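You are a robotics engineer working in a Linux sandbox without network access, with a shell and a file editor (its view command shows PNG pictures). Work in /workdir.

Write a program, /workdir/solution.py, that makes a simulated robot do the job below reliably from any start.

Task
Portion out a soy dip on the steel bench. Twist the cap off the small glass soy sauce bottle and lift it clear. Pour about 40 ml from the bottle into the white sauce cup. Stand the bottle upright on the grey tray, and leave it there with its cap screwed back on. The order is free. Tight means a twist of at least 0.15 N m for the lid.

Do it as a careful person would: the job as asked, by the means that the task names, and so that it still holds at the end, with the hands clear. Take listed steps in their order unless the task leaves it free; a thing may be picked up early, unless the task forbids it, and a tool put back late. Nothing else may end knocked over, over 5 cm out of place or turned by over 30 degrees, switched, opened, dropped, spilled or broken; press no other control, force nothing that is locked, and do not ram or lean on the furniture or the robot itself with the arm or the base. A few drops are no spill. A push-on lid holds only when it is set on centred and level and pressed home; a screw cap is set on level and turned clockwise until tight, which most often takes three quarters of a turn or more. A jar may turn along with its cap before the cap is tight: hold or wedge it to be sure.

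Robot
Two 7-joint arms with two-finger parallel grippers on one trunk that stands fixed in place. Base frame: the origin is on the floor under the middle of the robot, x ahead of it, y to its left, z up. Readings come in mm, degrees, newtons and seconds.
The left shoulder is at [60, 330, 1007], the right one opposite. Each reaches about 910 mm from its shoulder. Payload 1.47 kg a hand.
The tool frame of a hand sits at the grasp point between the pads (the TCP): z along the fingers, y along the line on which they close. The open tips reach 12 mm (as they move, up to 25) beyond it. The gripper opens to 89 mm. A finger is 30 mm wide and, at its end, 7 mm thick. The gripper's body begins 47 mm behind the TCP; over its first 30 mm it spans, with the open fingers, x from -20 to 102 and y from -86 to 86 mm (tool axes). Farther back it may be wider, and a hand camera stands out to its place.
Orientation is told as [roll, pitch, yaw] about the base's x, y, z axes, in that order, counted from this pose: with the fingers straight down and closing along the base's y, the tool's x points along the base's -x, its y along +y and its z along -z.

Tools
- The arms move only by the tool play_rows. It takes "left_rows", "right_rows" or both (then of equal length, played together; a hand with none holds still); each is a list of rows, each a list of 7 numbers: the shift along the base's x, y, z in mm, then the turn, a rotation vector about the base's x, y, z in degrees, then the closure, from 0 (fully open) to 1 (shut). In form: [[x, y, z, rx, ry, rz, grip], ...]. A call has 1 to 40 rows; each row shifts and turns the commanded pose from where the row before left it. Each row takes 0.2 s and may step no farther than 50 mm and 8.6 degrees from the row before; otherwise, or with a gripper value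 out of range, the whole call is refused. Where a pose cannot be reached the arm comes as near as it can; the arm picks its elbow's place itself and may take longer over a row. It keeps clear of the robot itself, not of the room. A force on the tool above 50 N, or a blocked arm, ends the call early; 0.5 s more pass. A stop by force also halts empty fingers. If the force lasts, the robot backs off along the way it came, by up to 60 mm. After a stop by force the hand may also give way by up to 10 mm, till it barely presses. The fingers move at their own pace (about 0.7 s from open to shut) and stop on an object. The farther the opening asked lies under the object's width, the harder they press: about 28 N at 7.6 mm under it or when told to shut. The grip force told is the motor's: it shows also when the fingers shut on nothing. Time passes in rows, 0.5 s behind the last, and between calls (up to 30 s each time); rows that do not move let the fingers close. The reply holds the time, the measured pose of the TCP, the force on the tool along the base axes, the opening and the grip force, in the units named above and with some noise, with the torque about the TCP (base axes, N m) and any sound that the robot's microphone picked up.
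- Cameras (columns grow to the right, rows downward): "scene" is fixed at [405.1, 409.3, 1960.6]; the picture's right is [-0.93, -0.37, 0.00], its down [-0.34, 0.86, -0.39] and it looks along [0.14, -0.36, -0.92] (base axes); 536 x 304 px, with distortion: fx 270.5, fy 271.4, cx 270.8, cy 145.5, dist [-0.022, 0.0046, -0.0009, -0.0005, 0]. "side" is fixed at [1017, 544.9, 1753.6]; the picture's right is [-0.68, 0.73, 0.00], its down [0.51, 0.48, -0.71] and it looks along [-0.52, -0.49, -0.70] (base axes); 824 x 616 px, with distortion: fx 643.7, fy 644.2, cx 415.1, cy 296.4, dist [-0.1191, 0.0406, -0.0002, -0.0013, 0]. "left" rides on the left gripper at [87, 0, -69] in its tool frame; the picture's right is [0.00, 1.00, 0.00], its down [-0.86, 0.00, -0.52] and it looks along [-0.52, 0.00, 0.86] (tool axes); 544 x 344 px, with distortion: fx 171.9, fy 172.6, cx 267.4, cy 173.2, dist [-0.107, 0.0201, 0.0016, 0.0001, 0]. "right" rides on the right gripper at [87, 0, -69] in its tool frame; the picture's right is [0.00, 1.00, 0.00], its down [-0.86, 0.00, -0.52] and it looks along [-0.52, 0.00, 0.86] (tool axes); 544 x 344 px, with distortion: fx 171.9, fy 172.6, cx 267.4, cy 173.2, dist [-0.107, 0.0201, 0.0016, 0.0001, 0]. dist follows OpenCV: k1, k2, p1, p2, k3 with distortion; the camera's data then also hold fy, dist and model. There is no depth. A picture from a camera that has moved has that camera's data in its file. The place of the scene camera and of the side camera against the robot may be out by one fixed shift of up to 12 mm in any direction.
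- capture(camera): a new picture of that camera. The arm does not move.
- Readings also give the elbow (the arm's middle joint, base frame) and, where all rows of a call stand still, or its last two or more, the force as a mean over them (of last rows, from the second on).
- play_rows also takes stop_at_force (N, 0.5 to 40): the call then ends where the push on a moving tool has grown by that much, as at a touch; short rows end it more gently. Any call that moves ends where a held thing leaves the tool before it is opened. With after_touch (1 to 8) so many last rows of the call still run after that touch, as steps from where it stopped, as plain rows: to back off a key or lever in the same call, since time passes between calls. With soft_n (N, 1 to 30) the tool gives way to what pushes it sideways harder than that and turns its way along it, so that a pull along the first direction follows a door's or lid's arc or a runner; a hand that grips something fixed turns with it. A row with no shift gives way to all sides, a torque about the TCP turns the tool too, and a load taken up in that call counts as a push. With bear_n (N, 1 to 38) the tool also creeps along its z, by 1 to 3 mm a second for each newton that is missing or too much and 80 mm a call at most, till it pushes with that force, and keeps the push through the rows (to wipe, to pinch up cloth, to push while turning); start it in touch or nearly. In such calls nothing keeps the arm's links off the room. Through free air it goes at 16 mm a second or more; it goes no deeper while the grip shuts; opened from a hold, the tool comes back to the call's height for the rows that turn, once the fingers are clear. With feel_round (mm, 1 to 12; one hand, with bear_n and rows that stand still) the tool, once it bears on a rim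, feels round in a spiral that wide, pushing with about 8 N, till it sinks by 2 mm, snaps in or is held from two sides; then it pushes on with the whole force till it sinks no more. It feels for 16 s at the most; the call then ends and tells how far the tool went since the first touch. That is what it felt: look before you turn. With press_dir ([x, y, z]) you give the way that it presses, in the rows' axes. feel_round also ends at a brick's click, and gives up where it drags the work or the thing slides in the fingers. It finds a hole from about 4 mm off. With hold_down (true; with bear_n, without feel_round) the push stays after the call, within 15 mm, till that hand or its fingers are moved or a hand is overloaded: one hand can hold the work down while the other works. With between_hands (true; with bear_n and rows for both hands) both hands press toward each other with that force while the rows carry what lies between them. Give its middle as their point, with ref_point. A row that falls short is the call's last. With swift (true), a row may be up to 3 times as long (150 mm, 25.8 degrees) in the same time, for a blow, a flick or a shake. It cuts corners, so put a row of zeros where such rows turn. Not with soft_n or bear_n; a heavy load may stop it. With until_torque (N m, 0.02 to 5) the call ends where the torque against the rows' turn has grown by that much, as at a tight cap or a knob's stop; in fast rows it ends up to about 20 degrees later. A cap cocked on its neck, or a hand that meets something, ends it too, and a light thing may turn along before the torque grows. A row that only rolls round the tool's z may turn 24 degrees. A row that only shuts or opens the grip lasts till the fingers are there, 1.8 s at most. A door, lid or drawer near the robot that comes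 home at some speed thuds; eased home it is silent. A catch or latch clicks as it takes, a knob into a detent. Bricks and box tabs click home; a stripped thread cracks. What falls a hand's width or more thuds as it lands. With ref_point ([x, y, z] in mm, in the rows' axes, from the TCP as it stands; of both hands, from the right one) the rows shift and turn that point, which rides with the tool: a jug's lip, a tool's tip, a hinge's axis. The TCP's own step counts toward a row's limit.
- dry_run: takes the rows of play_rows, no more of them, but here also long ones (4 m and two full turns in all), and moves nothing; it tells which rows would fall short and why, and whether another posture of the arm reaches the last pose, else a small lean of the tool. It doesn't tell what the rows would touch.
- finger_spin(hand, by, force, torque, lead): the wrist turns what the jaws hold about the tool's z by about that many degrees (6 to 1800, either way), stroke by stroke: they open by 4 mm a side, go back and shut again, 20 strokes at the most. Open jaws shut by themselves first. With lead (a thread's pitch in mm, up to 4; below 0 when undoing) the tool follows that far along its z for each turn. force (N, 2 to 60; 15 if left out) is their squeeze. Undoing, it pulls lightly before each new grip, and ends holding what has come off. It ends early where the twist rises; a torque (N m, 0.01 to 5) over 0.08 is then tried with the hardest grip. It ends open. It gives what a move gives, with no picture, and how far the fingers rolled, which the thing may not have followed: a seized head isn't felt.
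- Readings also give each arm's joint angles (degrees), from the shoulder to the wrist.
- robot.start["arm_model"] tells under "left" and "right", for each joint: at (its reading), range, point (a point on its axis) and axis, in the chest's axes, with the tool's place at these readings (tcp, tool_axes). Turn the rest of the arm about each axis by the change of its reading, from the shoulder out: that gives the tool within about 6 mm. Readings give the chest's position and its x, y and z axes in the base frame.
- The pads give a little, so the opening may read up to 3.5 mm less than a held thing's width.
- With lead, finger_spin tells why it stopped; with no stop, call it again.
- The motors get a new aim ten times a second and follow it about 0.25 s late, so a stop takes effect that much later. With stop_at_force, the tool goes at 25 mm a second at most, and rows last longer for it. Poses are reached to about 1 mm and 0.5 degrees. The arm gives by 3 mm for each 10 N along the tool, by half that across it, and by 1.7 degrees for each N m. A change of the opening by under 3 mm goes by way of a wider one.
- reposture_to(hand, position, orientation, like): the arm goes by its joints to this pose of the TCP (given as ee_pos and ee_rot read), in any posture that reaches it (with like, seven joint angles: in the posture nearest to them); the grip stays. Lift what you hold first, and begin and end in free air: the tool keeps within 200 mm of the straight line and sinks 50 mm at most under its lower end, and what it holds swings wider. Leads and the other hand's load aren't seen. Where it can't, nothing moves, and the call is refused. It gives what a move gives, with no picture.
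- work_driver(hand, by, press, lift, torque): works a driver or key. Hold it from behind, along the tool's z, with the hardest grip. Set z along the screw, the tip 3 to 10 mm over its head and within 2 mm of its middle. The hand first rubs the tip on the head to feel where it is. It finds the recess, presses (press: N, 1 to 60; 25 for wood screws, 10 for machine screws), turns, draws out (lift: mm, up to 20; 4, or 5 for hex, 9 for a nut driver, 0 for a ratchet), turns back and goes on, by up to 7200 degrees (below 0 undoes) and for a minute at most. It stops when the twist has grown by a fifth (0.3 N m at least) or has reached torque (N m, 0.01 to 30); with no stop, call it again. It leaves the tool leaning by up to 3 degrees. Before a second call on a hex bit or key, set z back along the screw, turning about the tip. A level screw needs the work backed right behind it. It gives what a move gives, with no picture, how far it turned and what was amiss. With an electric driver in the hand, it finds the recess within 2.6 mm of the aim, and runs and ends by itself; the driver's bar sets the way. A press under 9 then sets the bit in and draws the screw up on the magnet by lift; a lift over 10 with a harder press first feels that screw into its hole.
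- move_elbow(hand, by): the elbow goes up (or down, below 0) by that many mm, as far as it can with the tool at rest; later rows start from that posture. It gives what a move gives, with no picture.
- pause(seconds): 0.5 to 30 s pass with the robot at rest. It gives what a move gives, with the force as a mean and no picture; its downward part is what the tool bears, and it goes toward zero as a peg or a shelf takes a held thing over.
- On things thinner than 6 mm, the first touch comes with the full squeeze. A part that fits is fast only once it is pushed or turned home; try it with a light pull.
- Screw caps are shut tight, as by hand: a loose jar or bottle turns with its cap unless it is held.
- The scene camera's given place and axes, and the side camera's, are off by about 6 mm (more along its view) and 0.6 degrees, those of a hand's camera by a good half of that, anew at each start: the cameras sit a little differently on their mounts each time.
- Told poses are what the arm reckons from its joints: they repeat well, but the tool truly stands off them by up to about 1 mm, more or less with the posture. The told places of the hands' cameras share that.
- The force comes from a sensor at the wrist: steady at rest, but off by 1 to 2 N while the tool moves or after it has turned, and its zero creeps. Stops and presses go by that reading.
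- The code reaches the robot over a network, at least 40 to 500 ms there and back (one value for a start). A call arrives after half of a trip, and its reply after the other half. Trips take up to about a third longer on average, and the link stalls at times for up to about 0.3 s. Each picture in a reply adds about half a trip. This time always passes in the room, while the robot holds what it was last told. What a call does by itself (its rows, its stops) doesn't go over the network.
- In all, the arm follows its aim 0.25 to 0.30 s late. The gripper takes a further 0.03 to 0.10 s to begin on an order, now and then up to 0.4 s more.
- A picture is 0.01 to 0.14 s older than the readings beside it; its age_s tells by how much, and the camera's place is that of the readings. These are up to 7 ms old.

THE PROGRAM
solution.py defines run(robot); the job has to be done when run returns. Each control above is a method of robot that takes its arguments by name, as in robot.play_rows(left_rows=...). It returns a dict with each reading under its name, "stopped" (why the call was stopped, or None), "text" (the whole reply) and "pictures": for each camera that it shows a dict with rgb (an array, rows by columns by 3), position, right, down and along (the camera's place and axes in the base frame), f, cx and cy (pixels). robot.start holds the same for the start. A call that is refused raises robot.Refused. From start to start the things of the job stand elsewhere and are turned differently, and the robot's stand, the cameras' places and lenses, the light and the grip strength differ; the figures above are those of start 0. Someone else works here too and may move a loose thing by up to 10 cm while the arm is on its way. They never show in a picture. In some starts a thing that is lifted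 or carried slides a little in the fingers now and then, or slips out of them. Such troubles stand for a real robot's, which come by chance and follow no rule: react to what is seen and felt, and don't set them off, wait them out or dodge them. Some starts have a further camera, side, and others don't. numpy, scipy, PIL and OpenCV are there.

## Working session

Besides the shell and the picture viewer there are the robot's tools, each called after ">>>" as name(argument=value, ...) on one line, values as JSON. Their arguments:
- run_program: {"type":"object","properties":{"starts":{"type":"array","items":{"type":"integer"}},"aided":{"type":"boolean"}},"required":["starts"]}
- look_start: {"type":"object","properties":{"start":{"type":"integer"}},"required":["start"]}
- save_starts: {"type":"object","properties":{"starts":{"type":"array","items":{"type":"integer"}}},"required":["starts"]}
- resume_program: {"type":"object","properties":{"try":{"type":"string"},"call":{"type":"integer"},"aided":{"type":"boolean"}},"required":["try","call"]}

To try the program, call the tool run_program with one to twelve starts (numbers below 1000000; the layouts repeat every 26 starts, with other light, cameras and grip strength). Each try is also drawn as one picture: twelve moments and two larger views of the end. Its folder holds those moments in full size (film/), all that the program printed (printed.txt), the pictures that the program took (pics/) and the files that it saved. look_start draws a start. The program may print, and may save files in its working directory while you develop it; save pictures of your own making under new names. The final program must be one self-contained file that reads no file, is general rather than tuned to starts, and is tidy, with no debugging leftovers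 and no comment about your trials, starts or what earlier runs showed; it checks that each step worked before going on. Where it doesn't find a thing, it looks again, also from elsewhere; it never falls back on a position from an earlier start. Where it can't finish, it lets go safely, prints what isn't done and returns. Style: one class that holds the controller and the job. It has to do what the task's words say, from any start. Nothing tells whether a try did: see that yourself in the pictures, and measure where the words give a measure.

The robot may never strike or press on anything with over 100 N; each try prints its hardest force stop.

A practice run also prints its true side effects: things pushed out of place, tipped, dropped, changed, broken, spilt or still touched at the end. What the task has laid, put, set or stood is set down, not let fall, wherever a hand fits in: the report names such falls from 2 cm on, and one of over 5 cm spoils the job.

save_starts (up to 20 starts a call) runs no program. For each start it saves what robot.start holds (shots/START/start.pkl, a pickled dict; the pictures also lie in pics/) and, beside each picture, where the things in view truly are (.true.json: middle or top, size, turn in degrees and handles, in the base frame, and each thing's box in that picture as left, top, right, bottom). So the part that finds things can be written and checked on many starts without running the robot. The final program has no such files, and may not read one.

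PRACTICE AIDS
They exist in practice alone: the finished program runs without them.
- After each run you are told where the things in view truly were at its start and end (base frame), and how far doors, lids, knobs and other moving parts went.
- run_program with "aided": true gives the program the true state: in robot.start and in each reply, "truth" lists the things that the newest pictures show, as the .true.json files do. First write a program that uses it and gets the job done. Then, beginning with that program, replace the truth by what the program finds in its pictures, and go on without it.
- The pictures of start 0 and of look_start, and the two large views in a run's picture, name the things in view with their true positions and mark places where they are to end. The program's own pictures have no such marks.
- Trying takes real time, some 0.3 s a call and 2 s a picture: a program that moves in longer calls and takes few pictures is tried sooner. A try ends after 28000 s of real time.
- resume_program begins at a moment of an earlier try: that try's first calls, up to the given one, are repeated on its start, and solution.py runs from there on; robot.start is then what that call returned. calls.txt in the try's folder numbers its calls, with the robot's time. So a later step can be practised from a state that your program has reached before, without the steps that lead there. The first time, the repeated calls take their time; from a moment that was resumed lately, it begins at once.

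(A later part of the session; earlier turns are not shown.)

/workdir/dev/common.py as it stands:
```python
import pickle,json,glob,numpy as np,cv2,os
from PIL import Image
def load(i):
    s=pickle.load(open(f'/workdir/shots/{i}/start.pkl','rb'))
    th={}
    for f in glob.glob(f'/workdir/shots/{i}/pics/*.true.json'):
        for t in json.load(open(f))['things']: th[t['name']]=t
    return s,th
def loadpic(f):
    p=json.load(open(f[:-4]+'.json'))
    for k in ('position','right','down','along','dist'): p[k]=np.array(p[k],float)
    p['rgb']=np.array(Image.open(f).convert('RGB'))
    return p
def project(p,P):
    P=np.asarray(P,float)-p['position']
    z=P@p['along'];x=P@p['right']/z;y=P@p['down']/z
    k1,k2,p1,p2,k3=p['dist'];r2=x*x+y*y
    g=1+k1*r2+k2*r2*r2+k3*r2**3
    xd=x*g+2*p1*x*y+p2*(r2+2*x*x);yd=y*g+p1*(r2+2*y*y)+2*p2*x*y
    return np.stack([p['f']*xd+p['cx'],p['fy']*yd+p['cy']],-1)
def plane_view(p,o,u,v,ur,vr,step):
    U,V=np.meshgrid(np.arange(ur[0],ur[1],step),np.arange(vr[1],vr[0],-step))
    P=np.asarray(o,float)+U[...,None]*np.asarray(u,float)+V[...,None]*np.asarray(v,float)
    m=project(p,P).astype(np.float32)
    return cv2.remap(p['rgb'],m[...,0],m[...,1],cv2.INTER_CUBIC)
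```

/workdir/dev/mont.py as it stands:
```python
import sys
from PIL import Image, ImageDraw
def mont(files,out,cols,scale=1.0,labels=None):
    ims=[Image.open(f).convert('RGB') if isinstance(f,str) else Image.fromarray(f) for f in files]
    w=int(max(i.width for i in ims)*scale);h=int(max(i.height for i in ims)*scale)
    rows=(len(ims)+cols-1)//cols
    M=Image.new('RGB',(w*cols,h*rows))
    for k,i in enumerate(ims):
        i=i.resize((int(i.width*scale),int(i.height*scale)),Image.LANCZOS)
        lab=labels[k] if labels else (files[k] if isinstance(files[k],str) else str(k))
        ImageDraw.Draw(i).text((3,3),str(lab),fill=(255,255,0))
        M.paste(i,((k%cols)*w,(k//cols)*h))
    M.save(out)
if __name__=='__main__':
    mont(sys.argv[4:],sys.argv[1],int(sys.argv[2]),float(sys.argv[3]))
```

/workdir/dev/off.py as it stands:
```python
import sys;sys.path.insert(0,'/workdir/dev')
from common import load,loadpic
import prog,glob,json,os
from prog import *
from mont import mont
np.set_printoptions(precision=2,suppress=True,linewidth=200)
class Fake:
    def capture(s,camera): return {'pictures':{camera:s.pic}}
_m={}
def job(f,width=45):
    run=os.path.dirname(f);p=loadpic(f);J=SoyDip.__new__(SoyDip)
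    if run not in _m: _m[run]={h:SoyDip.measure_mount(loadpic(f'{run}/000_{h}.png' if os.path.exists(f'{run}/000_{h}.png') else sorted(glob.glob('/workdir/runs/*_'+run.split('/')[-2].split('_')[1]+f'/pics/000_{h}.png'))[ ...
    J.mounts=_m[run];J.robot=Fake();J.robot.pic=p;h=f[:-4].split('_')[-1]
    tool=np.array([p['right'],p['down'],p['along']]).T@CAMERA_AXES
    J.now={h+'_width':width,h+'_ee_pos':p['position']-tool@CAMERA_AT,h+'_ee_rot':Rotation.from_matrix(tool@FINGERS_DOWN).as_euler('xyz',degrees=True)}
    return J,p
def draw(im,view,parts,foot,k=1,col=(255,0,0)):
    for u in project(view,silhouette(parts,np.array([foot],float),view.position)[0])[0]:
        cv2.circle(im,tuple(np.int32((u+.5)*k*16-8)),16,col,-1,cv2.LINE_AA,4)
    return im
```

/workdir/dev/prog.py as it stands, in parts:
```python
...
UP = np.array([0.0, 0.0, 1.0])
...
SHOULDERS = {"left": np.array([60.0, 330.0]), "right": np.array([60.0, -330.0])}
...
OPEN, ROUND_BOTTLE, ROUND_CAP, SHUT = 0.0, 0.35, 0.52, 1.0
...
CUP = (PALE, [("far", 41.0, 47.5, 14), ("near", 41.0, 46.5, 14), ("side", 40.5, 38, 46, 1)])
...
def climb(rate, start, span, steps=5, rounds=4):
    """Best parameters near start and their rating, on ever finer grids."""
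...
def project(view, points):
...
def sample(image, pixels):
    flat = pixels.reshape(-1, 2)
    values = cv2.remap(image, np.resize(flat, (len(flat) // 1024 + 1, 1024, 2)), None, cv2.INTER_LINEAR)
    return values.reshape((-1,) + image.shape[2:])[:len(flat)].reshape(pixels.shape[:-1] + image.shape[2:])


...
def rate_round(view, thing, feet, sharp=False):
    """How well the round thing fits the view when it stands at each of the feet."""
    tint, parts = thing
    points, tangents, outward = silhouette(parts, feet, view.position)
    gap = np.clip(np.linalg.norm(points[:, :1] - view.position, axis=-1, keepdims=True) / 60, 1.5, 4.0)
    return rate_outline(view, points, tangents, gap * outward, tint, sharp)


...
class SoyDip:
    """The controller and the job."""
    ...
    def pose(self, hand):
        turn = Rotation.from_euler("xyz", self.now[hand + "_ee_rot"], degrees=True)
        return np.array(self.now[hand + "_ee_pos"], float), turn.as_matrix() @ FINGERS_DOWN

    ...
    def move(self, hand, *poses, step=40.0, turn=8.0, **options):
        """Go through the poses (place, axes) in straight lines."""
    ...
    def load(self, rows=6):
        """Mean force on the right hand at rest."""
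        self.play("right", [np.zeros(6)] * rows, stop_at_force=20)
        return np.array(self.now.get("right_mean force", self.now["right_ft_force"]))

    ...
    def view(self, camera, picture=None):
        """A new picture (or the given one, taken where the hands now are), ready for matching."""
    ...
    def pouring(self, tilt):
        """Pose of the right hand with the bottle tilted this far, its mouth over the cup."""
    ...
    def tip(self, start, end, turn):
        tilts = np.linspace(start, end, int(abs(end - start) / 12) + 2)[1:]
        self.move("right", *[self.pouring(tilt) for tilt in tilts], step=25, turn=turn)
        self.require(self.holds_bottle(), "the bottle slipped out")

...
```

View /workdir/runs/010_start1/film.png

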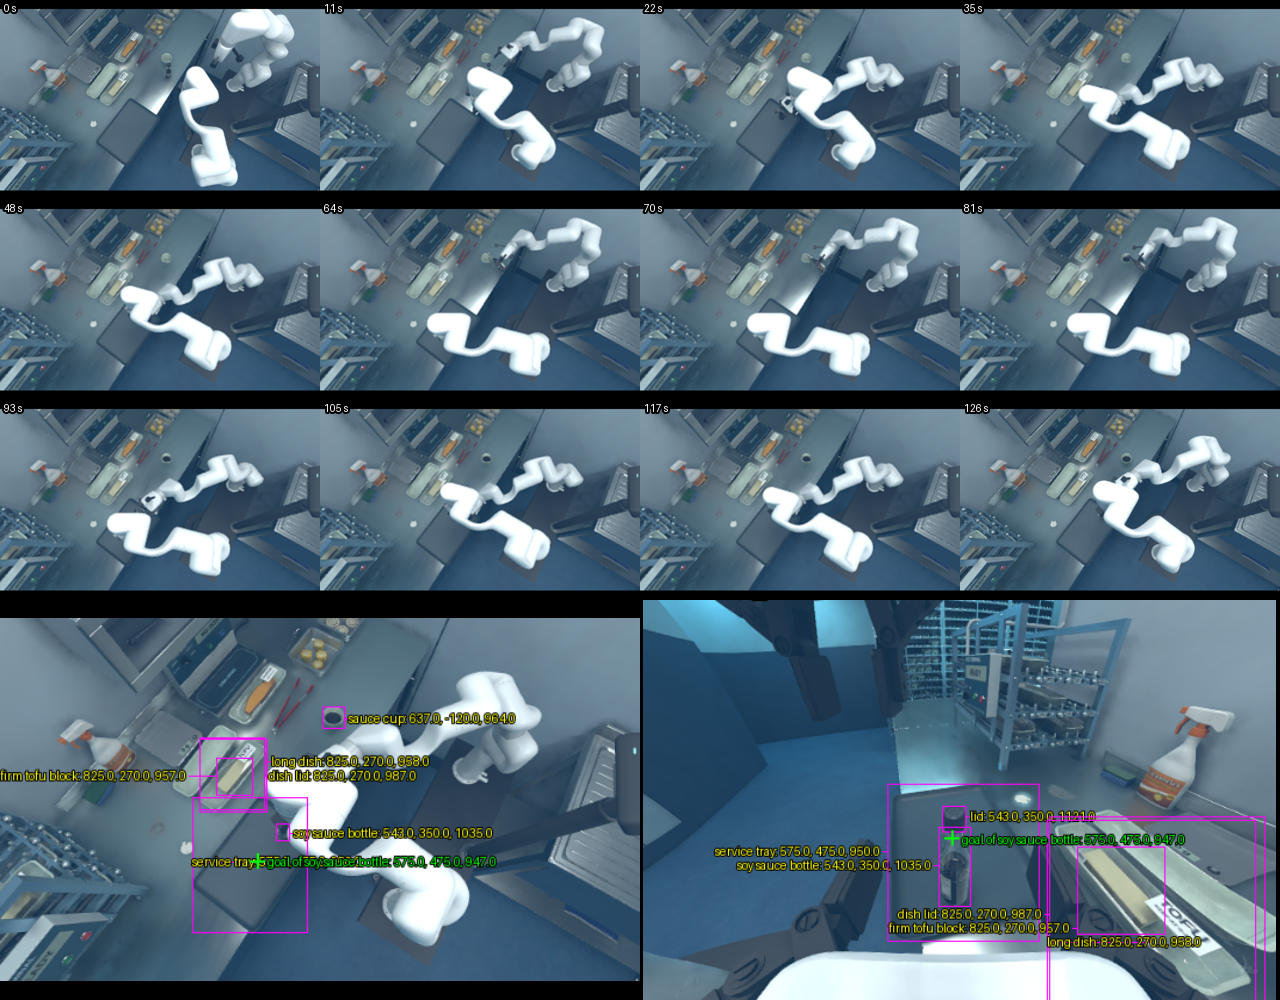

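```bash
cd /workdir && for s in 1 2 3 4; do echo == $s; grep -E "stop_at_force': 20" runs/010_start$s/log.txt | sed -E 's/\{[^}]*\}//; s/q \[[^]]*\]//' | cut -c1-100; done; echo; grep -E "stop_at_force': 20" runs/009_start0/log.txt | sed -E 's/\{[^}]*\}//; s/q \[[^]]*\]//' | cut -c1-100
```

```text
== 1
#21 26.1 r play 2  [543.9, 351.5, 1029.1]  F [0.21, 0.15, -0.04] Tz 0.0 w 88.7 45.2 28.1 soy[544, 35
#47 63.5 r play 12  [534.2, -106.1, 1023.7]  F [-0.03, -0.05, -2.38] Tz 0.0 w 27.5 44.9 27.7 soy[544
#49 67.1 r play 6  [533.4, -104.8, 1015.0]  F [-0.02, -0.02, -2.35] Tz 0.02 w 27.5 44.9 27.3 soy[543
#51 69.8 r play 6  [532.1, -104.5, 1011.4]  F [-0.05, -0.04, -2.32] Tz 0.0 w 27.5 44.9 27.9 soy[542,
#53 72.6 r play 6  [530.8, -104.2, 1008.7]  F [0.07, -0.12, -2.47] Tz 0.02 w 27.5 44.9 27.7 soy[541,
#55 75.3 r play 6  [530.6, -103.8, 1010.4]  F [0.0, 0.02, -2.33] Tz 0.01 w 27.5 44.9 27.7 soy[541, -
#57 78.1 r play 6  [529.6, -104.1, 1014.3]  F [0.0, -0.02, -2.16] Tz -0.01 w 27.5 44.9 28.0 soy[540,
#59 80.6 r play 6  [530.4, -104.2, 1017.5]  F [0.06, 0.05, -1.96] Tz -0.01 w 27.5 44.9 28.0 soy[541,
#61 85.1 r play 12  [532.7, -105.0, 1014.9]  F [0.0, 0.01, -1.99] Tz 0.0 w 27.5 44.9 28.1 soy[543, -
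#71 99.5 r play 2  [543.8, 350.6, 1023.1]  F [0.14, -0.03, 0.01] Tz 0.02 w 27.5 44.9 28.0 soy[543, 3
== 2
#21 34.9 r play 2  [608.4, 301.1, 1029.2]  F [0.21, 0.16, 0.04] Tz -0.02 w 88.8 44.8 27.6 soy[610, 3
#47 77.0 r play 12  [568.6, -199.9, 1023.8]  F [0.05, 0.06, -2.33] Tz -0.02 w 27.2 44.4 27.7 soy[580
#49 80.8 r play 6  [567.3, -199.4, 1015.2]  F [0.02, -0.05, -2.29] Tz -0.01 w 27.2 44.4 27.9 soy[579
#51 84.0 r play 6  [565.6, -199.2, 1011.5]  F [0.0, -0.02, -2.54] Tz 0.0 w 27.2 44.4 27.9 soy[578, -
#53 87.2 r play 6  [564.9, -198.3, 1008.2]  F [0.06, -0.04, -2.36] Tz 0.05 w 27.2 44.4 27.9 soy[577,
#55 90.3 r play 6  [564.9, -198.2, 1010.4]  F [-0.09, -0.06, -2.5] Tz 0.03 w 27.2 44.4 27.5 soy[577,
#57 93.6 r play 6  [563.9, -197.8, 1015.9]  F [0.01, 0.04, -2.22] Tz -0.02 w 27.2 44.4 27.4 soy[576,
#59 96.8 r play 6  [563.9, -197.7, 1020.2]  F [-0.08, -0.13, -1.91] Tz -0.01 w 27.2 44.4 27.4 soy[57
#61 101.5 r play 12  [566.3, -199.0, 1013.5]  F [-0.01, 0.0, -1.88] Tz -0.01 w 27.2 44.4 27.9 soy[57
#71 119.8 r play 2  [609.2, 300.7, 1023.3]  F [0.16, 0.14, 0.21] Tz 0.0 w 27.2 44.4 27.6 soy[611, 30
== 3
#21 36.9 r play 2  [608.2, 296.9, 1028.6]  F [0.25, 0.15, 0.16] Tz 0.01 w 88.9 44.3 28.0 soy[609, 30
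#47 85.2 r play 12  [665.1, -122.6, 1022.1]  F [-0.08, 0.1, -2.45] Tz -0.02 w 27.4 44.3 28.5 soy[677
#49 89.4 r play 6  [662.7, -121.9, 1013.8]  F [-0.03, 0.02, -2.31] Tz -0.01 w 27.4 44.3 27.7 soy[675
#51 93.0 r play 6  [661.9, -121.8, 1011.1]  F [-0.09, -0.1, -2.25] Tz -0.02 w 27.4 44.3 27.9 soy[674
#53 96.7 r play 6  [661.9, -121.2, 1009.1]  F [-0.05, 0.1, -2.32] Tz -0.01 w 27.4 44.3 27.6 soy[674,
#55 100.3 r play 6  [661.2, -121.6, 1006.7]  F [0.1, -0.03, -2.32] Tz 0.02 w 27.4 44.3 27.9 soy[674,
#57 104.0 r play 6  [660.5, -121.2, 1008.0]  F [0.03, -0.02, -2.43] Tz -0.01 w 27.4 44.3 27.4 soy[67
#59 107.8 r play 6  [660.6, -121.1, 1013.4]  F [0.04, 0.02, -2.27] Tz -0.01 w 27.4 44.3 27.5 soy[673
#61 111.4 r play 6  [660.1, -120.8, 1017.0]  F [0.02, 0.04, -1.89] Tz 0.0 w 27.4 44.3 27.2 soy[672, 
#63 116.7 r play 12  [663.2, -121.9, 1014.0]  F [0.06, 0.1, -1.96] Tz 0.01 w 27.4 44.3 27.2 soy[676,
#73 135.7 r play 2  [608.9, 297.4, 1023.7]  F [0.07, 0.05, -0.05] Tz 0.0 w 27.4 44.3 27.2 soy[610, 3
== 4
#21 29.7 r play 2  [609.0, 277.3, 1029.0]  F [0.16, 0.15, -0.13] Tz -0.02 w 88.9 44.1 27.7 soy[610, 
#47 69.7 r play 12  [596.4, -118.4, 1022.6]  F [-0.13, -0.08, -2.4] Tz -0.04 w 27.4 44.1 28.3 soy[60
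#49 73.4 r play 6  [595.3, -117.9, 1014.2]  F [-0.07, 0.06, -2.42] Tz -0.02 w 27.4 44.1 27.7 soy[607
#51 76.4 r play 6  [594.1, -117.3, 1010.5]  F [-0.08, 0.23, -2.23] Tz -0.02 w 27.4 44.1 27.7 soy[606
#53 79.6 r play 6  [593.3, -117.4, 1007.9]  F [0.05, -0.13, -2.38] Tz 0.05 w 27.4 44.1 27.7 soy[605,
#55 82.7 r play 6  [592.8, -116.7, 1008.0]  F [-0.04, -0.15, -2.23] Tz 0.0 w 27.4 44.1 27.8 soy[605,
#57 85.8 r play 6  [592.2, -116.9, 1011.5]  F [0.12, 0.13, -2.25] Tz 0.01 w 27.4 44.1 27.6 soy[604, 
#59 88.9 r play 6  [592.6, -117.0, 1014.2]  F [0.01, 0.12, -2.13] Tz 0.0 w 27.4 44.1 27.7 soy[605, -
#61 91.8 r play 6  [592.3, -117.5, 1016.3]  F [0.06, -0.07, -1.92] Tz 0.03 w 27.4 44.1 28.0 soy[604,
#63 96.5 r play 12  [594.8, -117.6, 1013.6]  F [-0.02, 0.03, -1.99] Tz -0.04 w 27.4 44.1 27.5 soy[60
#73 112.6 r play 2  [609.6, 275.9, 1023.2]  F [0.15, 0.22, -0.02] Tz 0.0 w 27.4 44.1 27.5 soy[611, 2

#21 25.9 r play 2  [609.5, 296.1, 1029.4]  F [0.08, 0.09, 0.06] Tz -0.01 w 88.9 45.1 27.9 soy[609, 2
#48 60.9 r play 12  [532.0, -187.0, 1023.1]  F [0.02, -0.01, -2.41] Tz 0.02 w 27.3 45.1 28.1 soy[543
#51 64.6 r play 6  [530.0, -186.2, 1014.7]  F [-0.04, 0.0, -2.42] Tz -0.01 w 27.3 45.1 28.0 soy[542,
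#54 67.7 r play 6  [528.7, -185.8, 1011.5]  F [0.02, -0.03, -2.34] Tz 0.0 w 27.3 45.1 27.6 soy[541, 
#57 71.0 r play 6  [527.0, -185.8, 1008.3]  F [0.04, 0.01, -2.37] Tz 0.0 w 27.3 45.1 27.7 soy[539, -
#60 74.2 r play 6  [527.0, -185.3, 1009.5]  F [-0.02, 0.02, -2.4] Tz -0.01 w 27.3 45.1 28.1 soy[539,
#63 78.0 r play 6  [526.5, -185.6, 1014.9]  F [0.01, 0.03, -2.14] Tz 0.0 w 27.3 45.1 28.0 soy[539, -
#66 80.9 r play 6  [526.2, -185.2, 1016.7]  F [0.03, -0.01, -1.99] Tz 0.02 w 27.3 45.1 27.8 soy[538,
#68 85.3 r play 12  [529.2, -186.5, 1014.7]  F [-0.01, 0.07, -1.99] Tz -0.01 w 27.3 45.1 27.5 soy[54
#78 100.0 r play 2  [608.0, 296.5, 1024.1]  F [0.04, -0.01, -0.1] Tz 0.0 w 27.3 44.0 24.8 soy[608, 2
```

```bash
cd /workdir && ls runs/010_start2/pics | grep png | tr '\n' ' '; head -c 1500 runs/010_start2/calls.txt; ls runs/010_start2/film
```

```text
000_left.png 000_right.png 000_scene.png 000_side.png 004_left.png 005_right.png 008_right.png 010_right.png 012_right.png 018_right.png 020_left.png 021_right.png 024_right.png 029_right.png 032_right.png 036_left.png 038_left.png 047_left.png 051_right.png 054_right.png 055_right.png 079_right.png 083_left.png 084_right.png 086_right.png 091_right.png 097_left.png 114_right.png 1 2.6 s reposture_to
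2 5.6 s reposture_to
3 5.8 s capture
4 6.2 s capture
5 11.5 s play_rows
6 11.8 s capture
7 13.8 s play_rows
8 14.0 s capture
9 16.3 s play_rows
10 16.6 s capture
11 18.3 s play_rows
12 20.2 s play_rows
13 22.6 s play_rows
14 22.9 s capture
15 26.8 s play_rows
16 27.0 s capture
17 27.5 s capture
18 29.4 s play_rows
19 29.6 s capture
20 33.7 s play_rows
21 34.9 s play_rows
22 36.1 s play_rows
23 36.3 s capture
24 37.7 s play_rows
25 39.4 s play_rows
26 39.7 s capture
27 42.5 s play_rows
28 44.9 s play_rows
29 45.2 s capture
30 47.0 s play_rows
31 47.2 s capture
32 48.9 s play_rows
33 50.0 s play_rows
34 51.6 s play_rows
35 55.6 s play_rows
36 58.1 s play_rows
37 59.8 s play_rows
38 60.1 s capture
39 62.0 s play_rows
40 63.6 s play_rows
41 63.9 s capture
42 69.8 s play_rows
43 70.1 s capture
44 70.5 s capture
45 71.8 s play_rows
46 73.8 s play_rows
47 77.0 s play_rows
48 78.8 s play_rows
49 80.8 s play_rows
50 82.0 s play_rows
51 84.0 s play_rows
52 85.2 s play_rows
53 87.2 s play_rows
54 88.4 s play_rows
55 90.3 s play_rows
56 91.5 s play_rows
57 93.6 s play_rows
58 94.8 s play_rows
59 96.8 s play_rows
60 98.3 s play_rows
61 101.5 s play_rows
62 103.9 s play_rows
63 104.2 s capture
64 106.5 s play_rows
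65 111.7 s play_rows
66 112.0 s capture
67 112.4 s capture
68 114.4 s play_rows
69 114.7 s capture
70 118.7 s play_rows
71 119.8 s play_rows
72 121.0 s play_rows
73 121.3 s capture
74 122.6 s play_rows
75 124.3 s play_rows
76 126.4 s play_rows
77 127.3 s play00_0s.png
01_12s.png
02_23s.png
03_35s.png
04_49s.png
05_62s.png
06_84s.png
07_97s.png
08_112s.png
09_126s.png
10_145s.png
11_158s.png
```

```bash
cd /workdir && cat > dev/exp10.py <<'E'


def run(robot):
    np.set_printoptions(precision=2,suppress=True,linewidth=200)
    J=SoyDip.__new__(SoyDip);J.robot=robot;J.now=robot.start
    J.aim={h:J.pose(h) for h in SHOULDERS};J.closure={h:SHUT for h in SHOULDERS}
    print([t for t in robot.capture(camera='right')['truth'] if 'sauce' in t['name']])
    print(J.load(2))
    for s,n in ((0.5,8),(1,8),(2,6),(4,4)):
        R=[robot.pause(seconds=s) for _ in range(n)]
        F=np.array([r.get('right_mean force',r['right_ft_force']) for r in R])
        print(s,R[-1]['time_s'],F.T,F.std(0,ddof=1))
        print('   T',np.array([r['right_wrist_torque'] for r in R]).T[:2])
    print(R[-1]['text'])
    print(J.load(40),J.load(40))
E
cat dev/prog.py dev/exp10.py > solution.py
```

```text
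(no output)
```

>>> resume_program(try="010_start2", call=46, aided=true)

```text
start 2: the program ran to its end; ended at 153 s after 30 calls; force stops 0; side effects: soy tipped; soy is still touched; soy/cap is still touched; picture: runs/011_start2/film.png
truly, at the start (base frame, mm): soy sauce bottle middle [795.0, -56.0, 1031.0], turned 20.0 degrees; sauce cup middle [667.0, -235.0, 964.0], turned -104.0 degrees; service tray middle [673.0, 431.0, 950.0], turned 90.0 degrees
truly, at the end (base frame, mm): soy sauce bottle middle [580.0, -202.0, 1028.0], turned 16.0 degrees; sauce cup middle [667.0, -235.0, 964.0], turned -104.0 degrees; service tray middle [673.0, 431.0, 950.0], turned 90.0 degrees; lid middle [570.0, 425.0, 1181.0], turned -14.0 degrees; corn cob piece middle [874.0, -307.0, 957.0], turned -90.0 degrees; tongs middle [880.0, -85.0, 955.0], turned -87.0 degrees; corn cob piece middle [888.0, -358.0, 957.0], turned -53.0 degrees; corn pan middle [910.0, -355.0, 965.0], turned -90.0 degrees; dish lid middle [875.0, 270.0, 987.0], turned -92.0 degrees; corn cob piece middle [944.0, -328.0, 957.0], turned -16.0 degrees; corn cob piece middle [930.0, -402.0, 957.0], turned 21.0 degrees; firm tofu block middle [875.0, 270.0, 957.0], turned -92.0 degrees; long dish middle [875.0, 270.0, 958.0], turned -92.0 degrees
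[{'name': 'soy sauce bottle', 'centre': [581.0, -202.0, 1027.0], 'size': [46.0, 46.0, 183.0], 'yaw': 15.0, 'tilt': 68, 'foot_top_z': [966.0, 1088.0]}, {'name': 'sauce cup', 'centre': [667.0, -235.0, 964.0], 'size': [82.0, 80.0, 48.0], 'yaw': -104.0, 'tilt': 0, 'foot_top_z': [940.0, 988.0]}]
[ 0.   -0.07 -2.32]
0.5 85.6 [[ 0.13  0.2   0.18  0.2   0.16  0.22  0.22  0.23]
 [-0.05  0.17  0.19  0.13  0.19  0.09  0.1   0.14]
 [-2.42 -2.57 -2.66 -2.58 -2.56 -2.49 -2.55 -2.65]] [0.03 0.08 0.08]
   T [[ 0.05 -0.01  0.01 -0.03  0.    0.   -0.01  0.02]
 [-0.02 -0.01 -0.05 -0.01 -0.05 -0.04 -0.03 -0.05]]
1 99.7 [[ 0.32  0.2   0.15  0.15  0.13  0.13  0.15  0.19]
 [ 0.09  0.04 -0.01 -0.07 -0.08 -0.06 -0.03 -0.1 ]
 [-2.64 -2.74 -2.79 -2.82 -2.78 -2.74 -2.77 -2.65]] [0.06 0.06 0.06]
   T [[-0.02  0.06  0.02  0.06  0.03  0.04  0.04  0.03]
 [-0.03 -0.04 -0.03 -0.06 -0.04 -0.04 -0.04 -0.05]]
2 116.3 [[ 0.17  0.06  0.18  0.27  0.22  0.2 ]
 [-0.09 -0.07 -0.06 -0.14 -0.1  -0.09]
 [-2.78 -2.69 -2.64 -2.62 -2.67 -2.65]] [0.07 0.03 0.06]
   T [[ 0.05 -0.02  0.03  0.01  0.04  0.04]
 [-0.04 -0.01 -0.05 -0.05 -0.05 -0.04]]
4 135.3 [[ 0.26  0.37  0.22  0.33]
 [ 0.09  0.11 -0.04 -0.02]
 [-2.65 -2.75 -2.68 -2.63]] [0.07 0.08 0.05]
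   T [[ 0.01  0.05  0.04  0.  ]
 [-0.02 -0.04 -0.03  0.  ]]
time_s: 135.3
left_ee_pos: [569.4, 425.5, 1199.0]
left_ee_rot: [0.1, 0.3, -17.1]
left_ft_force: [-0.1, -0.1, 0.1]
left_mean force: [-0.13, 0.14, 0.1]
left_wrist_torque: [0.01, -0.03, 0.0]
left_width: 27.2
left_finger_force: 27.3
left_joint angles: [22.2, 23.9, -53.2, 54.2, 19.9, 109.9, 141.4]
left_elbow: [212.9, 312.9, 1262.0]
right_ee_pos: [568.6, -199.8, 1023.8]
right_ee_rot: [-63.0, 20.2, 163.7]
right_ft_force: [0.6, 0.2, -2.6]
right_mean force: [0.33, -0.02, -2.63]
right_wrist_torque: [0.0, 0.0, 0.07]
right_width: 44.4
right_finger_force: 27.8
right_joint angles: [10.1, -3.4, -14.0, 129.6, 79.9, 57.4, -50.9]
right_elbow: [95.0, -336.9, 1302.0]
chest position: [-0.3, -0.0, 1007.0]
chest axes: [[1.0, 0.0, 0.0], [0.0, 1.0, 0.0], [0.0, 0.0, 1.0]]
[ 0.02  0.04 -2.45] [-0.07 -0.01 -2.24]
```

```bash
cd /workdir && cat > dev/exp10.py <<'E'


def run(robot):
    np.set_printoptions(precision=2,suppress=True,linewidth=200)
    J=SoyDip.__new__(SoyDip);J.robot=robot;J.now=robot.start
    J.aim={h:J.pose(h) for h in SHOULDERS};J.closure={h:SHUT for h in SHOULDERS}
    for s,n in ((1,14),(2,14),(3,14)):
        F=np.array([J.load(s) for _ in range(n)])
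        print(s,J.now['time_s'],F.T[2],F.mean(0),F.std(0,ddof=1)*100,'right_mean force' in J.now)
E
cat dev/prog.py dev/exp10.py > solution.py
```

```text
(no output)
```

>>> resume_program(try="010_start2", call=46, aided=true)

```text
start 2: the program ran to its end; ended at 125 s after 42 calls; force stops 0; side effects: soy tipped; soy is still touched; soy/cap is still touched; picture: runs/012_start2/film.png
truly, at the start (base frame, mm): soy sauce bottle middle [795.0, -56.0, 1031.0], turned 20.0 degrees; sauce cup middle [667.0, -235.0, 964.0], turned -104.0 degrees; service tray middle [673.0, 431.0, 950.0], turned 90.0 degrees
truly, at the end (base frame, mm): soy sauce bottle middle [580.0, -202.0, 1028.0], turned 16.0 degrees; sauce cup middle [667.0, -235.0, 964.0], turned -104.0 degrees; service tray middle [673.0, 431.0, 950.0], turned 90.0 degrees; lid middle [570.0, 425.0, 1181.0], turned -14.0 degrees; corn cob piece middle [874.0, -307.0, 957.0], turned -90.0 degrees; tongs middle [880.0, -85.0, 955.0], turned -87.0 degrees; corn cob piece middle [888.0, -358.0, 957.0], turned -53.0 degrees; corn pan middle [910.0, -355.0, 965.0], turned -90.0 degrees; dish lid middle [875.0, 270.0, 987.0], turned -92.0 degrees; corn cob piece middle [944.0, -328.0, 957.0], turned -16.0 degrees; corn cob piece middle [930.0, -402.0, 957.0], turned 21.0 degrees; firm tofu block middle [875.0, 270.0, 957.0], turned -92.0 degrees; long dish middle [875.0, 270.0, 958.0], turned -92.0 degrees
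1 88.0 [-2.29 -2.39 -2.43 -2.39 -2.46 -2.37 -2.37 -2.31 -2.38 -2.34 -2.4  -2.38 -2.36 -2.44] [-0.01  0.01 -2.38] [3.91 4.48 4.67] True
2 105.0 [-2.32 -2.42 -2.38 -2.39 -2.33 -2.36 -2.45 -2.42 -2.31 -2.41 -2.45 -2.35 -2.39 -2.36] [ 0.    0.01 -2.38] [3.56 4.5  4.54] True
3 124.5 [-2.38 -2.35 -2.35 -2.35 -2.4  -2.41 -2.32 -2.4  -2.38 -2.36 -2.32 -2.46 -2.4  -2.45] [ 0.02  0.   -2.38] [2.43 3.65 4.27] True
```

```bash
cd /workdir && ls runs/010_start*/pics/07[6-9]_right.png runs/010_start*/pics/08[0-2]_right.png; python3 dev/mont.py v/m3.png 2 1.2 $(ls runs/010_start*/pics/07[6-9]_right.png runs/010_start*/pics/08[0-2]_right.png)
```

```text
runs/010_start1/pics/077_right.png
runs/010_start1/pics/082_right.png
runs/010_start2/pics/079_right.png
runs/010_start4/pics/080_right.png
```

View /workdir/v/m3.png

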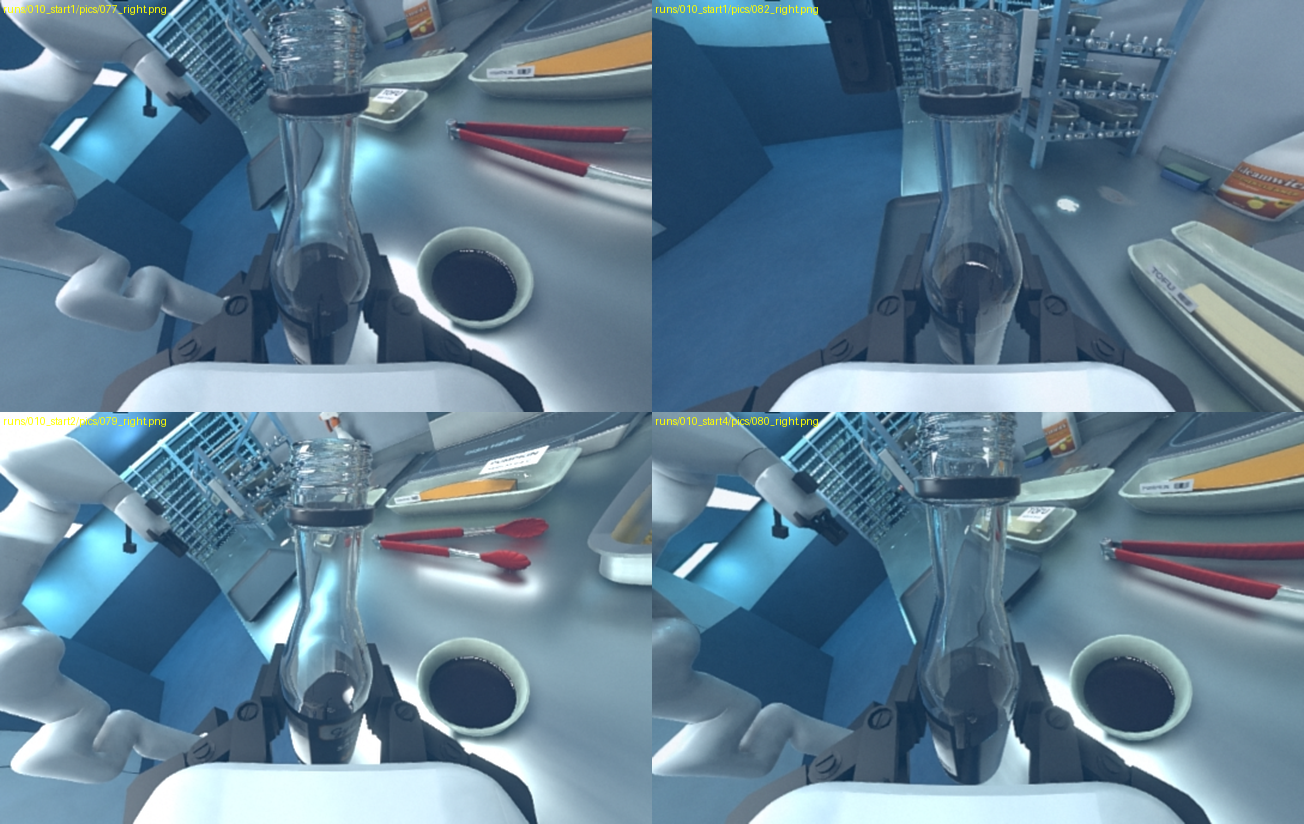

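```bash
cd /workdir
cat > dev/exp11.py <<'E'


def run(robot):
    np.set_printoptions(precision=2,suppress=True,linewidth=200)
    J=SoyDip.__new__(SoyDip);J.robot=robot;J.now=robot.start
    J.aim={h:J.pose(h) for h in SHOULDERS};J.closure={h:SHUT for h in SHOULDERS}
    J.cup=np.array([667.,-235,940]);J.grip_height=80.;J.grip_pitch=5.
    J.move('right',J.pouring(68))
    t0=68
    for t in (78,83,84.5,86,87.5,89,91,94):
        J.tip(t0,t,2)
        w=[J.load(1)[2] for _ in range(4)]
        J.tip(t,t-5,3);t0=t-5
        F=np.array([J.load(1)[2] for _ in range(8)])
        r=robot.capture(camera='right')
        print(t,w,'%.3f'%F.mean(),[(x['centre'],x['tilt']) for x in r['truth'] if 'sauce' in x['name']])
    J.tip(t0,35,7);robot.capture(camera='right')
    J.tip(35,0,7);robot.capture(camera='right');robot.capture(camera='side')
E
cat dev/prog.py dev/exp11.py > solution.py
```

```text
(no output)
```

>>> resume_program(try="010_start2", call=46, aided=true)

```text
start 2: the program ran to its end; ended at 204 s after 126 calls; force stops 0; side effects: soy is still touched; soy/cap is still touched; picture: runs/013_start2/film.png
truly, at the start (base frame, mm): soy sauce bottle middle [795.0, -56.0, 1031.0], turned 20.0 degrees; sauce cup middle [667.0, -235.0, 964.0], turned -104.0 degrees; service tray middle [673.0, 431.0, 950.0], turned 90.0 degrees
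truly, at the end (base frame, mm): soy sauce bottle middle [643.0, -216.0, 1102.0], turned 1.0 degrees; sauce cup middle [667.0, -235.0, 964.0], turned -103.0 degrees; service tray middle [673.0, 431.0, 950.0], turned 90.0 degrees; lid middle [570.0, 425.0, 1181.0], turned -14.0 degrees; corn cob piece middle [874.0, -307.0, 957.0], turned -90.0 degrees; tongs middle [880.0, -85.0, 955.0], turned -87.0 degrees; corn cob piece middle [888.0, -358.0, 957.0], turned -53.0 degrees; corn pan middle [910.0, -355.0, 965.0], turned -90.0 degrees; corn cob piece middle [944.0, -328.0, 957.0], turned -16.0 degrees; corn cob piece middle [930.0, -402.0, 957.0], turned 21.0 degrees; dish lid middle [875.0, 270.0, 987.0], turned -92.0 degrees; dish lid middle [1000.0, -60.0, 987.0], turned -89.0 degrees; pumpkin slice middle [999.0, -60.0, 956.0], turned -89.0 degrees; long dish middle [1000.0, -60.0, 958.0], turned -89.0 degrees; firm tofu block middle [875.0, 270.0, 957.0], turned -92.0 degrees; long dish middle [875.0, 270.0, 958.0], turned -92.0 degrees
78 [np.float64(-2.37), np.float64(-2.37), np.float64(-2.36), np.float64(-2.33)] -2.377 [([578.0, -201.0, 1019.0], 74), ([667.0, -235.0, 964.0], 0)]
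83 [np.float64(-2.33), np.float64(-2.19), np.float64(-2.26), np.float64(-2.3)] -2.236 [([576.0, -201.0, 1012.0], 79), ([667.0, -235.0, 964.0], 0)]
84.5 [np.float64(-2.18), np.float64(-2.28), np.float64(-2.15), np.float64(-2.14)] -2.120 [([575.0, -201.0, 1009.0], 80), ([667.0, -235.0, 964.0], 0)]
86 [np.float64(-2.17), np.float64(-2.01), np.float64(-1.99), np.float64(-2.01)] -2.004 [([575.0, -201.0, 1007.0], 82), ([667.0, -235.0, 964.0], 0)]
87.5 [np.float64(-1.97), np.float64(-1.91), np.float64(-1.93), np.float64(-1.86)] -1.856 [([576.0, -201.0, 1008.0], 83), ([667.0, -235.0, 964.0], 0)]
89 [np.float64(-1.85), np.float64(-1.76), np.float64(-1.75), np.float64(-1.71)] -1.704 [([575.0, -200.0, 1011.0], 84), ([667.0, -235.0, 964.0], 0)]
91 [np.float64(-1.57), np.float64(-1.62), np.float64(-1.55), np.float64(-1.54)] -1.529 [([575.0, -200.0, 1014.0], 86), ([667.0, -235.0, 964.0], 0)]
94 [np.float64(-1.47), np.float64(-1.39), np.float64(-1.3), np.float64(-1.34)] -1.377 [([574.0, -200.0, 1019.0], 90), ([667.0, -235.0, 964.0], 0)]
```

```bash
cd /workdir && ls runs/013_start2/pics | grep png | tr '\n' ' '; cat > dev/cal1.py <<'E'
from off import *
fs=sorted(glob.glob('/workdir/runs/013_start2/pics/*_right.png'))
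out=[]
for f in fs:
    J,p=job(f);v=J.view('right')
    c=np.array([667.,-235,940])
    u=project(v,c[None]+[0,0,30])[0].astype(int)
    im=np.ascontiguousarray(p['rgb']);im=np.pad(im,((80,80),(80,80),(0,0)))[u[1]+10:u[1]+150,u[0]+10:u[0]+150]
    if im.shape[:2]!=(140,140): continue
    out.append(cv2.resize(im,None,fx=2.5,fy=2.5,interpolation=cv2.INTER_CUBIC))
while len(out)%4: out.append(out[0]*0)
cv2.imwrite('/workdir/v/cal1.png',np.vstack([np.hstack(out[i:i+4]) for i in range(0,len(out),4)])[...,::-1])
E
cd dev && python3 cal1.py
```

```text
078_right.png 096_right.png 113_right.png 130_right.png 147_right.png 164_right.png 181_right.png 197_right.png 199_right.png 202_right.png 203_side.png 
```

View /workdir/v/cal1.png

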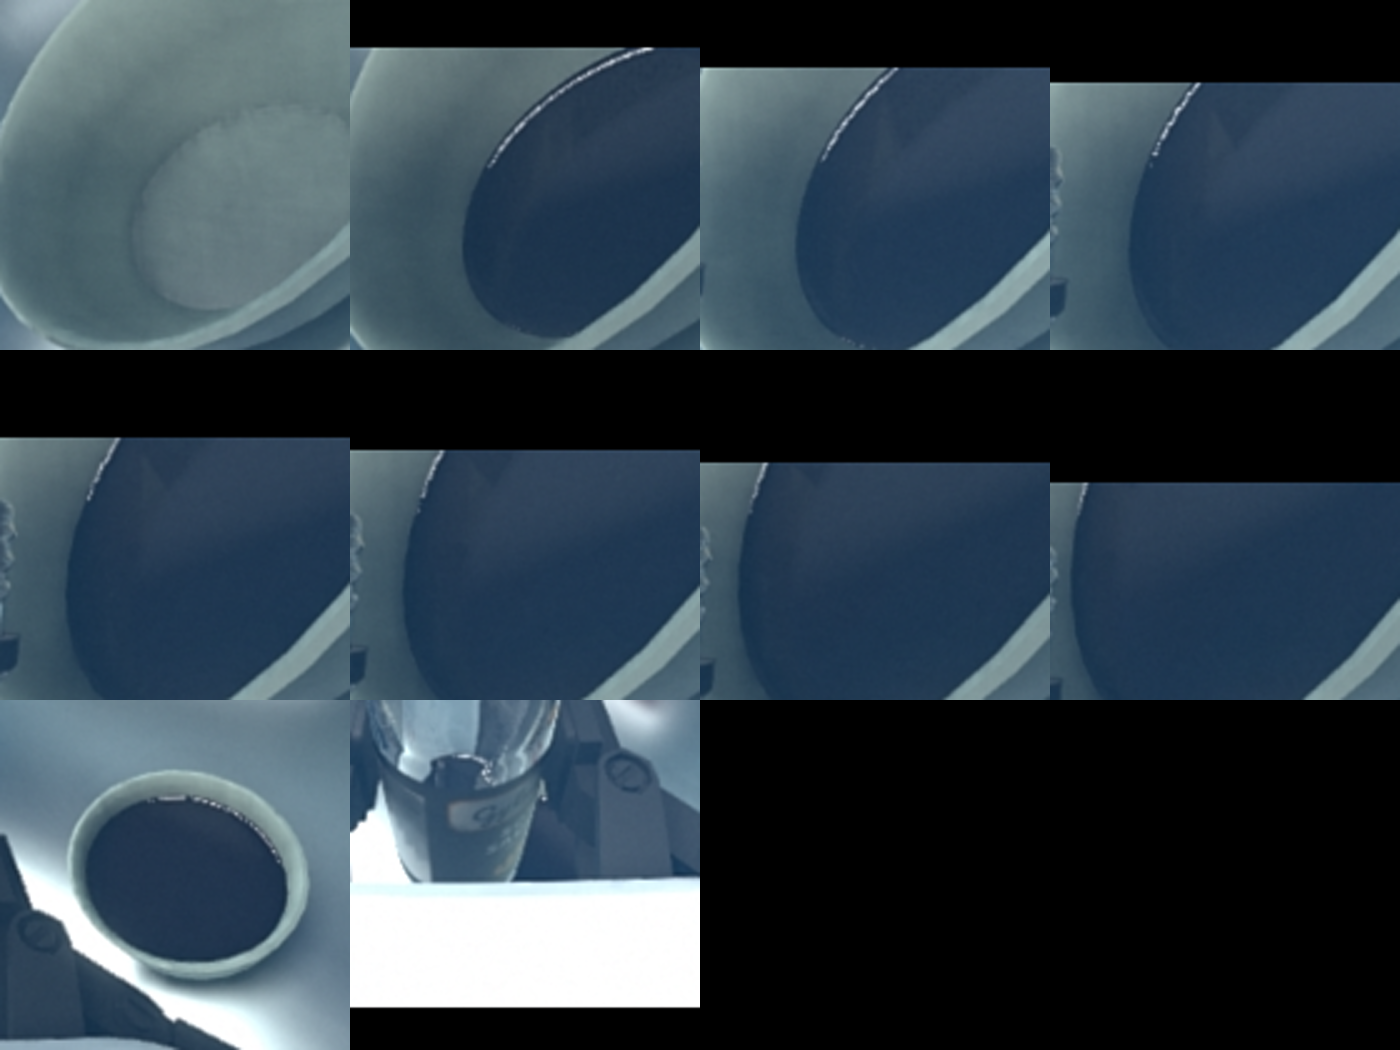

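```bash
cd /workdir && cat > dev/cal2.py <<'E'
from off import *
fs=sorted(glob.glob('/workdir/runs/013_start2/pics/*_right.png'))[:9]
W=np.array([-2.377,-2.236,-2.120,-2.004,-1.856,-1.704,-1.529,-1.377,-1.377])+2.38
c0=np.array([667.,-235,940])
V=[];P=[]
for f in fs:
    J,p=job(f);V.append(J.view('right'));P.append(p)
def circ(c,r,z,n=72):
    a=np.linspace(0,2*np.pi,n,endpoint=False);rad=np.stack([np.cos(a),np.sin(a),0*a],-1)
    return c[:,None]+r[:,None,None]*rad+z[:,None,None]*UP,np.cross(UP,rad)+0*r[:,None,None],rad
out=[];res=[]
for i,(v,p) in enumerate(zip(V,P)):
    c,r=climb(lambda at:rate_round(v,CUP,at,True),c0,[3,3,2],9)
    def rate(t):
        pts,tan,rad=circ(np.tile(c,(len(t),1)),t[:,0],t[:,1])
        # visible over the near rim
        d=v.position-pts;k=(c[2]+48-pts[...,2])/d[...,2];hit=pts+k[...,None]*d
        vis=np.linalg.norm(hit[...,:2]-c[:2],axis=-1)<36
        o,n=project(v,pts+.5*rad),project(v,pts-.5*rad)
        s=(sample(v.image,o)-sample(v.image,n))[...,1]*sample(v.clear,o)*sample(v.clear,n)*vis
        if i==0: s=np.abs(s)
        return s.mean(1)
    t,q=climb(rate,[30,20] if i else [22,6],[10,18] if i else [4,4],61)
    print(i,c-c0,'%.2f'%r,t,'%.3f'%q,W[i],v.position-c0)
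    res.append(t)
    im=np.ascontiguousarray(p['rgb']);im=cv2.resize(im,None,fx=2,fy=2,interpolation=cv2.INTER_CUBIC)
    draw(im,v,CUP[1],c,2);draw(im,v,[('far',t[0],t[1],20),('near',t[0],t[1],20)],c,2,(255,255,0))
    out.append(im[:500,-500:] if i<8 else im[-500:,-500:])
cv2.imwrite('/workdir/v/cal2.png',np.vstack([np.hstack([out[j] for j in i]) for i in ((0,1,3),(4,7,8))])[...,::-1])
res=np.array(res);vol=0
for i in range(1,8):
    (r0,z0),(r1,z1)=res[i-1],res[i];vol+=np.pi*(z1-z0)*(r0*r0+r0*r1+r1*r1)/3000
    print(i,'%.1f ml  %.3f N  rho %.3f'%(vol,W[i],W[i]/9.81*1000/vol))
E
cd dev && python3 cal2.py
```

```text
0 [ 0.56  0.46 -0.77] 0.81 [24.13  2.24] 0.027 0.0030000000000001137 [-44.67 -48.29 130.93]
1 [ 0.31  0.52 -0.47] 0.68 [28.33  5.87] 0.089 0.14399999999999968 [-42.3  -49.72 118.09]
2 [ 0.63  0.59 -0.47] 0.51 [20.69 21.99] 0.046 0.2599999999999998 [-41.57 -49.37 112.92]
3 [ 0.23  0.63 -0.14] 0.50 [19.71 28.41] 0.036 0.3759999999999999 [-40.76 -49.81 108.87]
4 [ 0.19  0.79 -0.3 ] 0.50 [34.97 19.82] 0.037 0.5239999999999998 [-39.67 -50.04 108.32]
5 [ 0.    0.94 -0.75] 0.47 [34.72 25.05] 0.041 0.6759999999999999 [-39.77 -50.27 108.87]
6 [ 0.    1.09 -0.95] 0.40 [35.57 29.25] 0.045 0.851 [-38.54 -50.74 109.17]
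7 [-0.19  1.91 -2.15] 0.39 [35.58 34.55] 0.050 1.003 [-37.23 -51.42 109.43]
8 [0.   0.12 0.99] 1.02 [36.  31.2] 0.111 1.003 [-60.67 -47.12 236.12]
1 7.9 ml  0.144 N  rho 1.865
2 38.5 ml  0.260 N  rho 0.688
3 46.8 ml  0.376 N  rho 0.819
4 26.1 ml  0.524 N  rho 2.049
5 46.0 ml  0.676 N  rho 1.497
6 62.3 ml  0.851 N  rho 1.392
7 83.4 ml  1.003 N  rho 1.226
```

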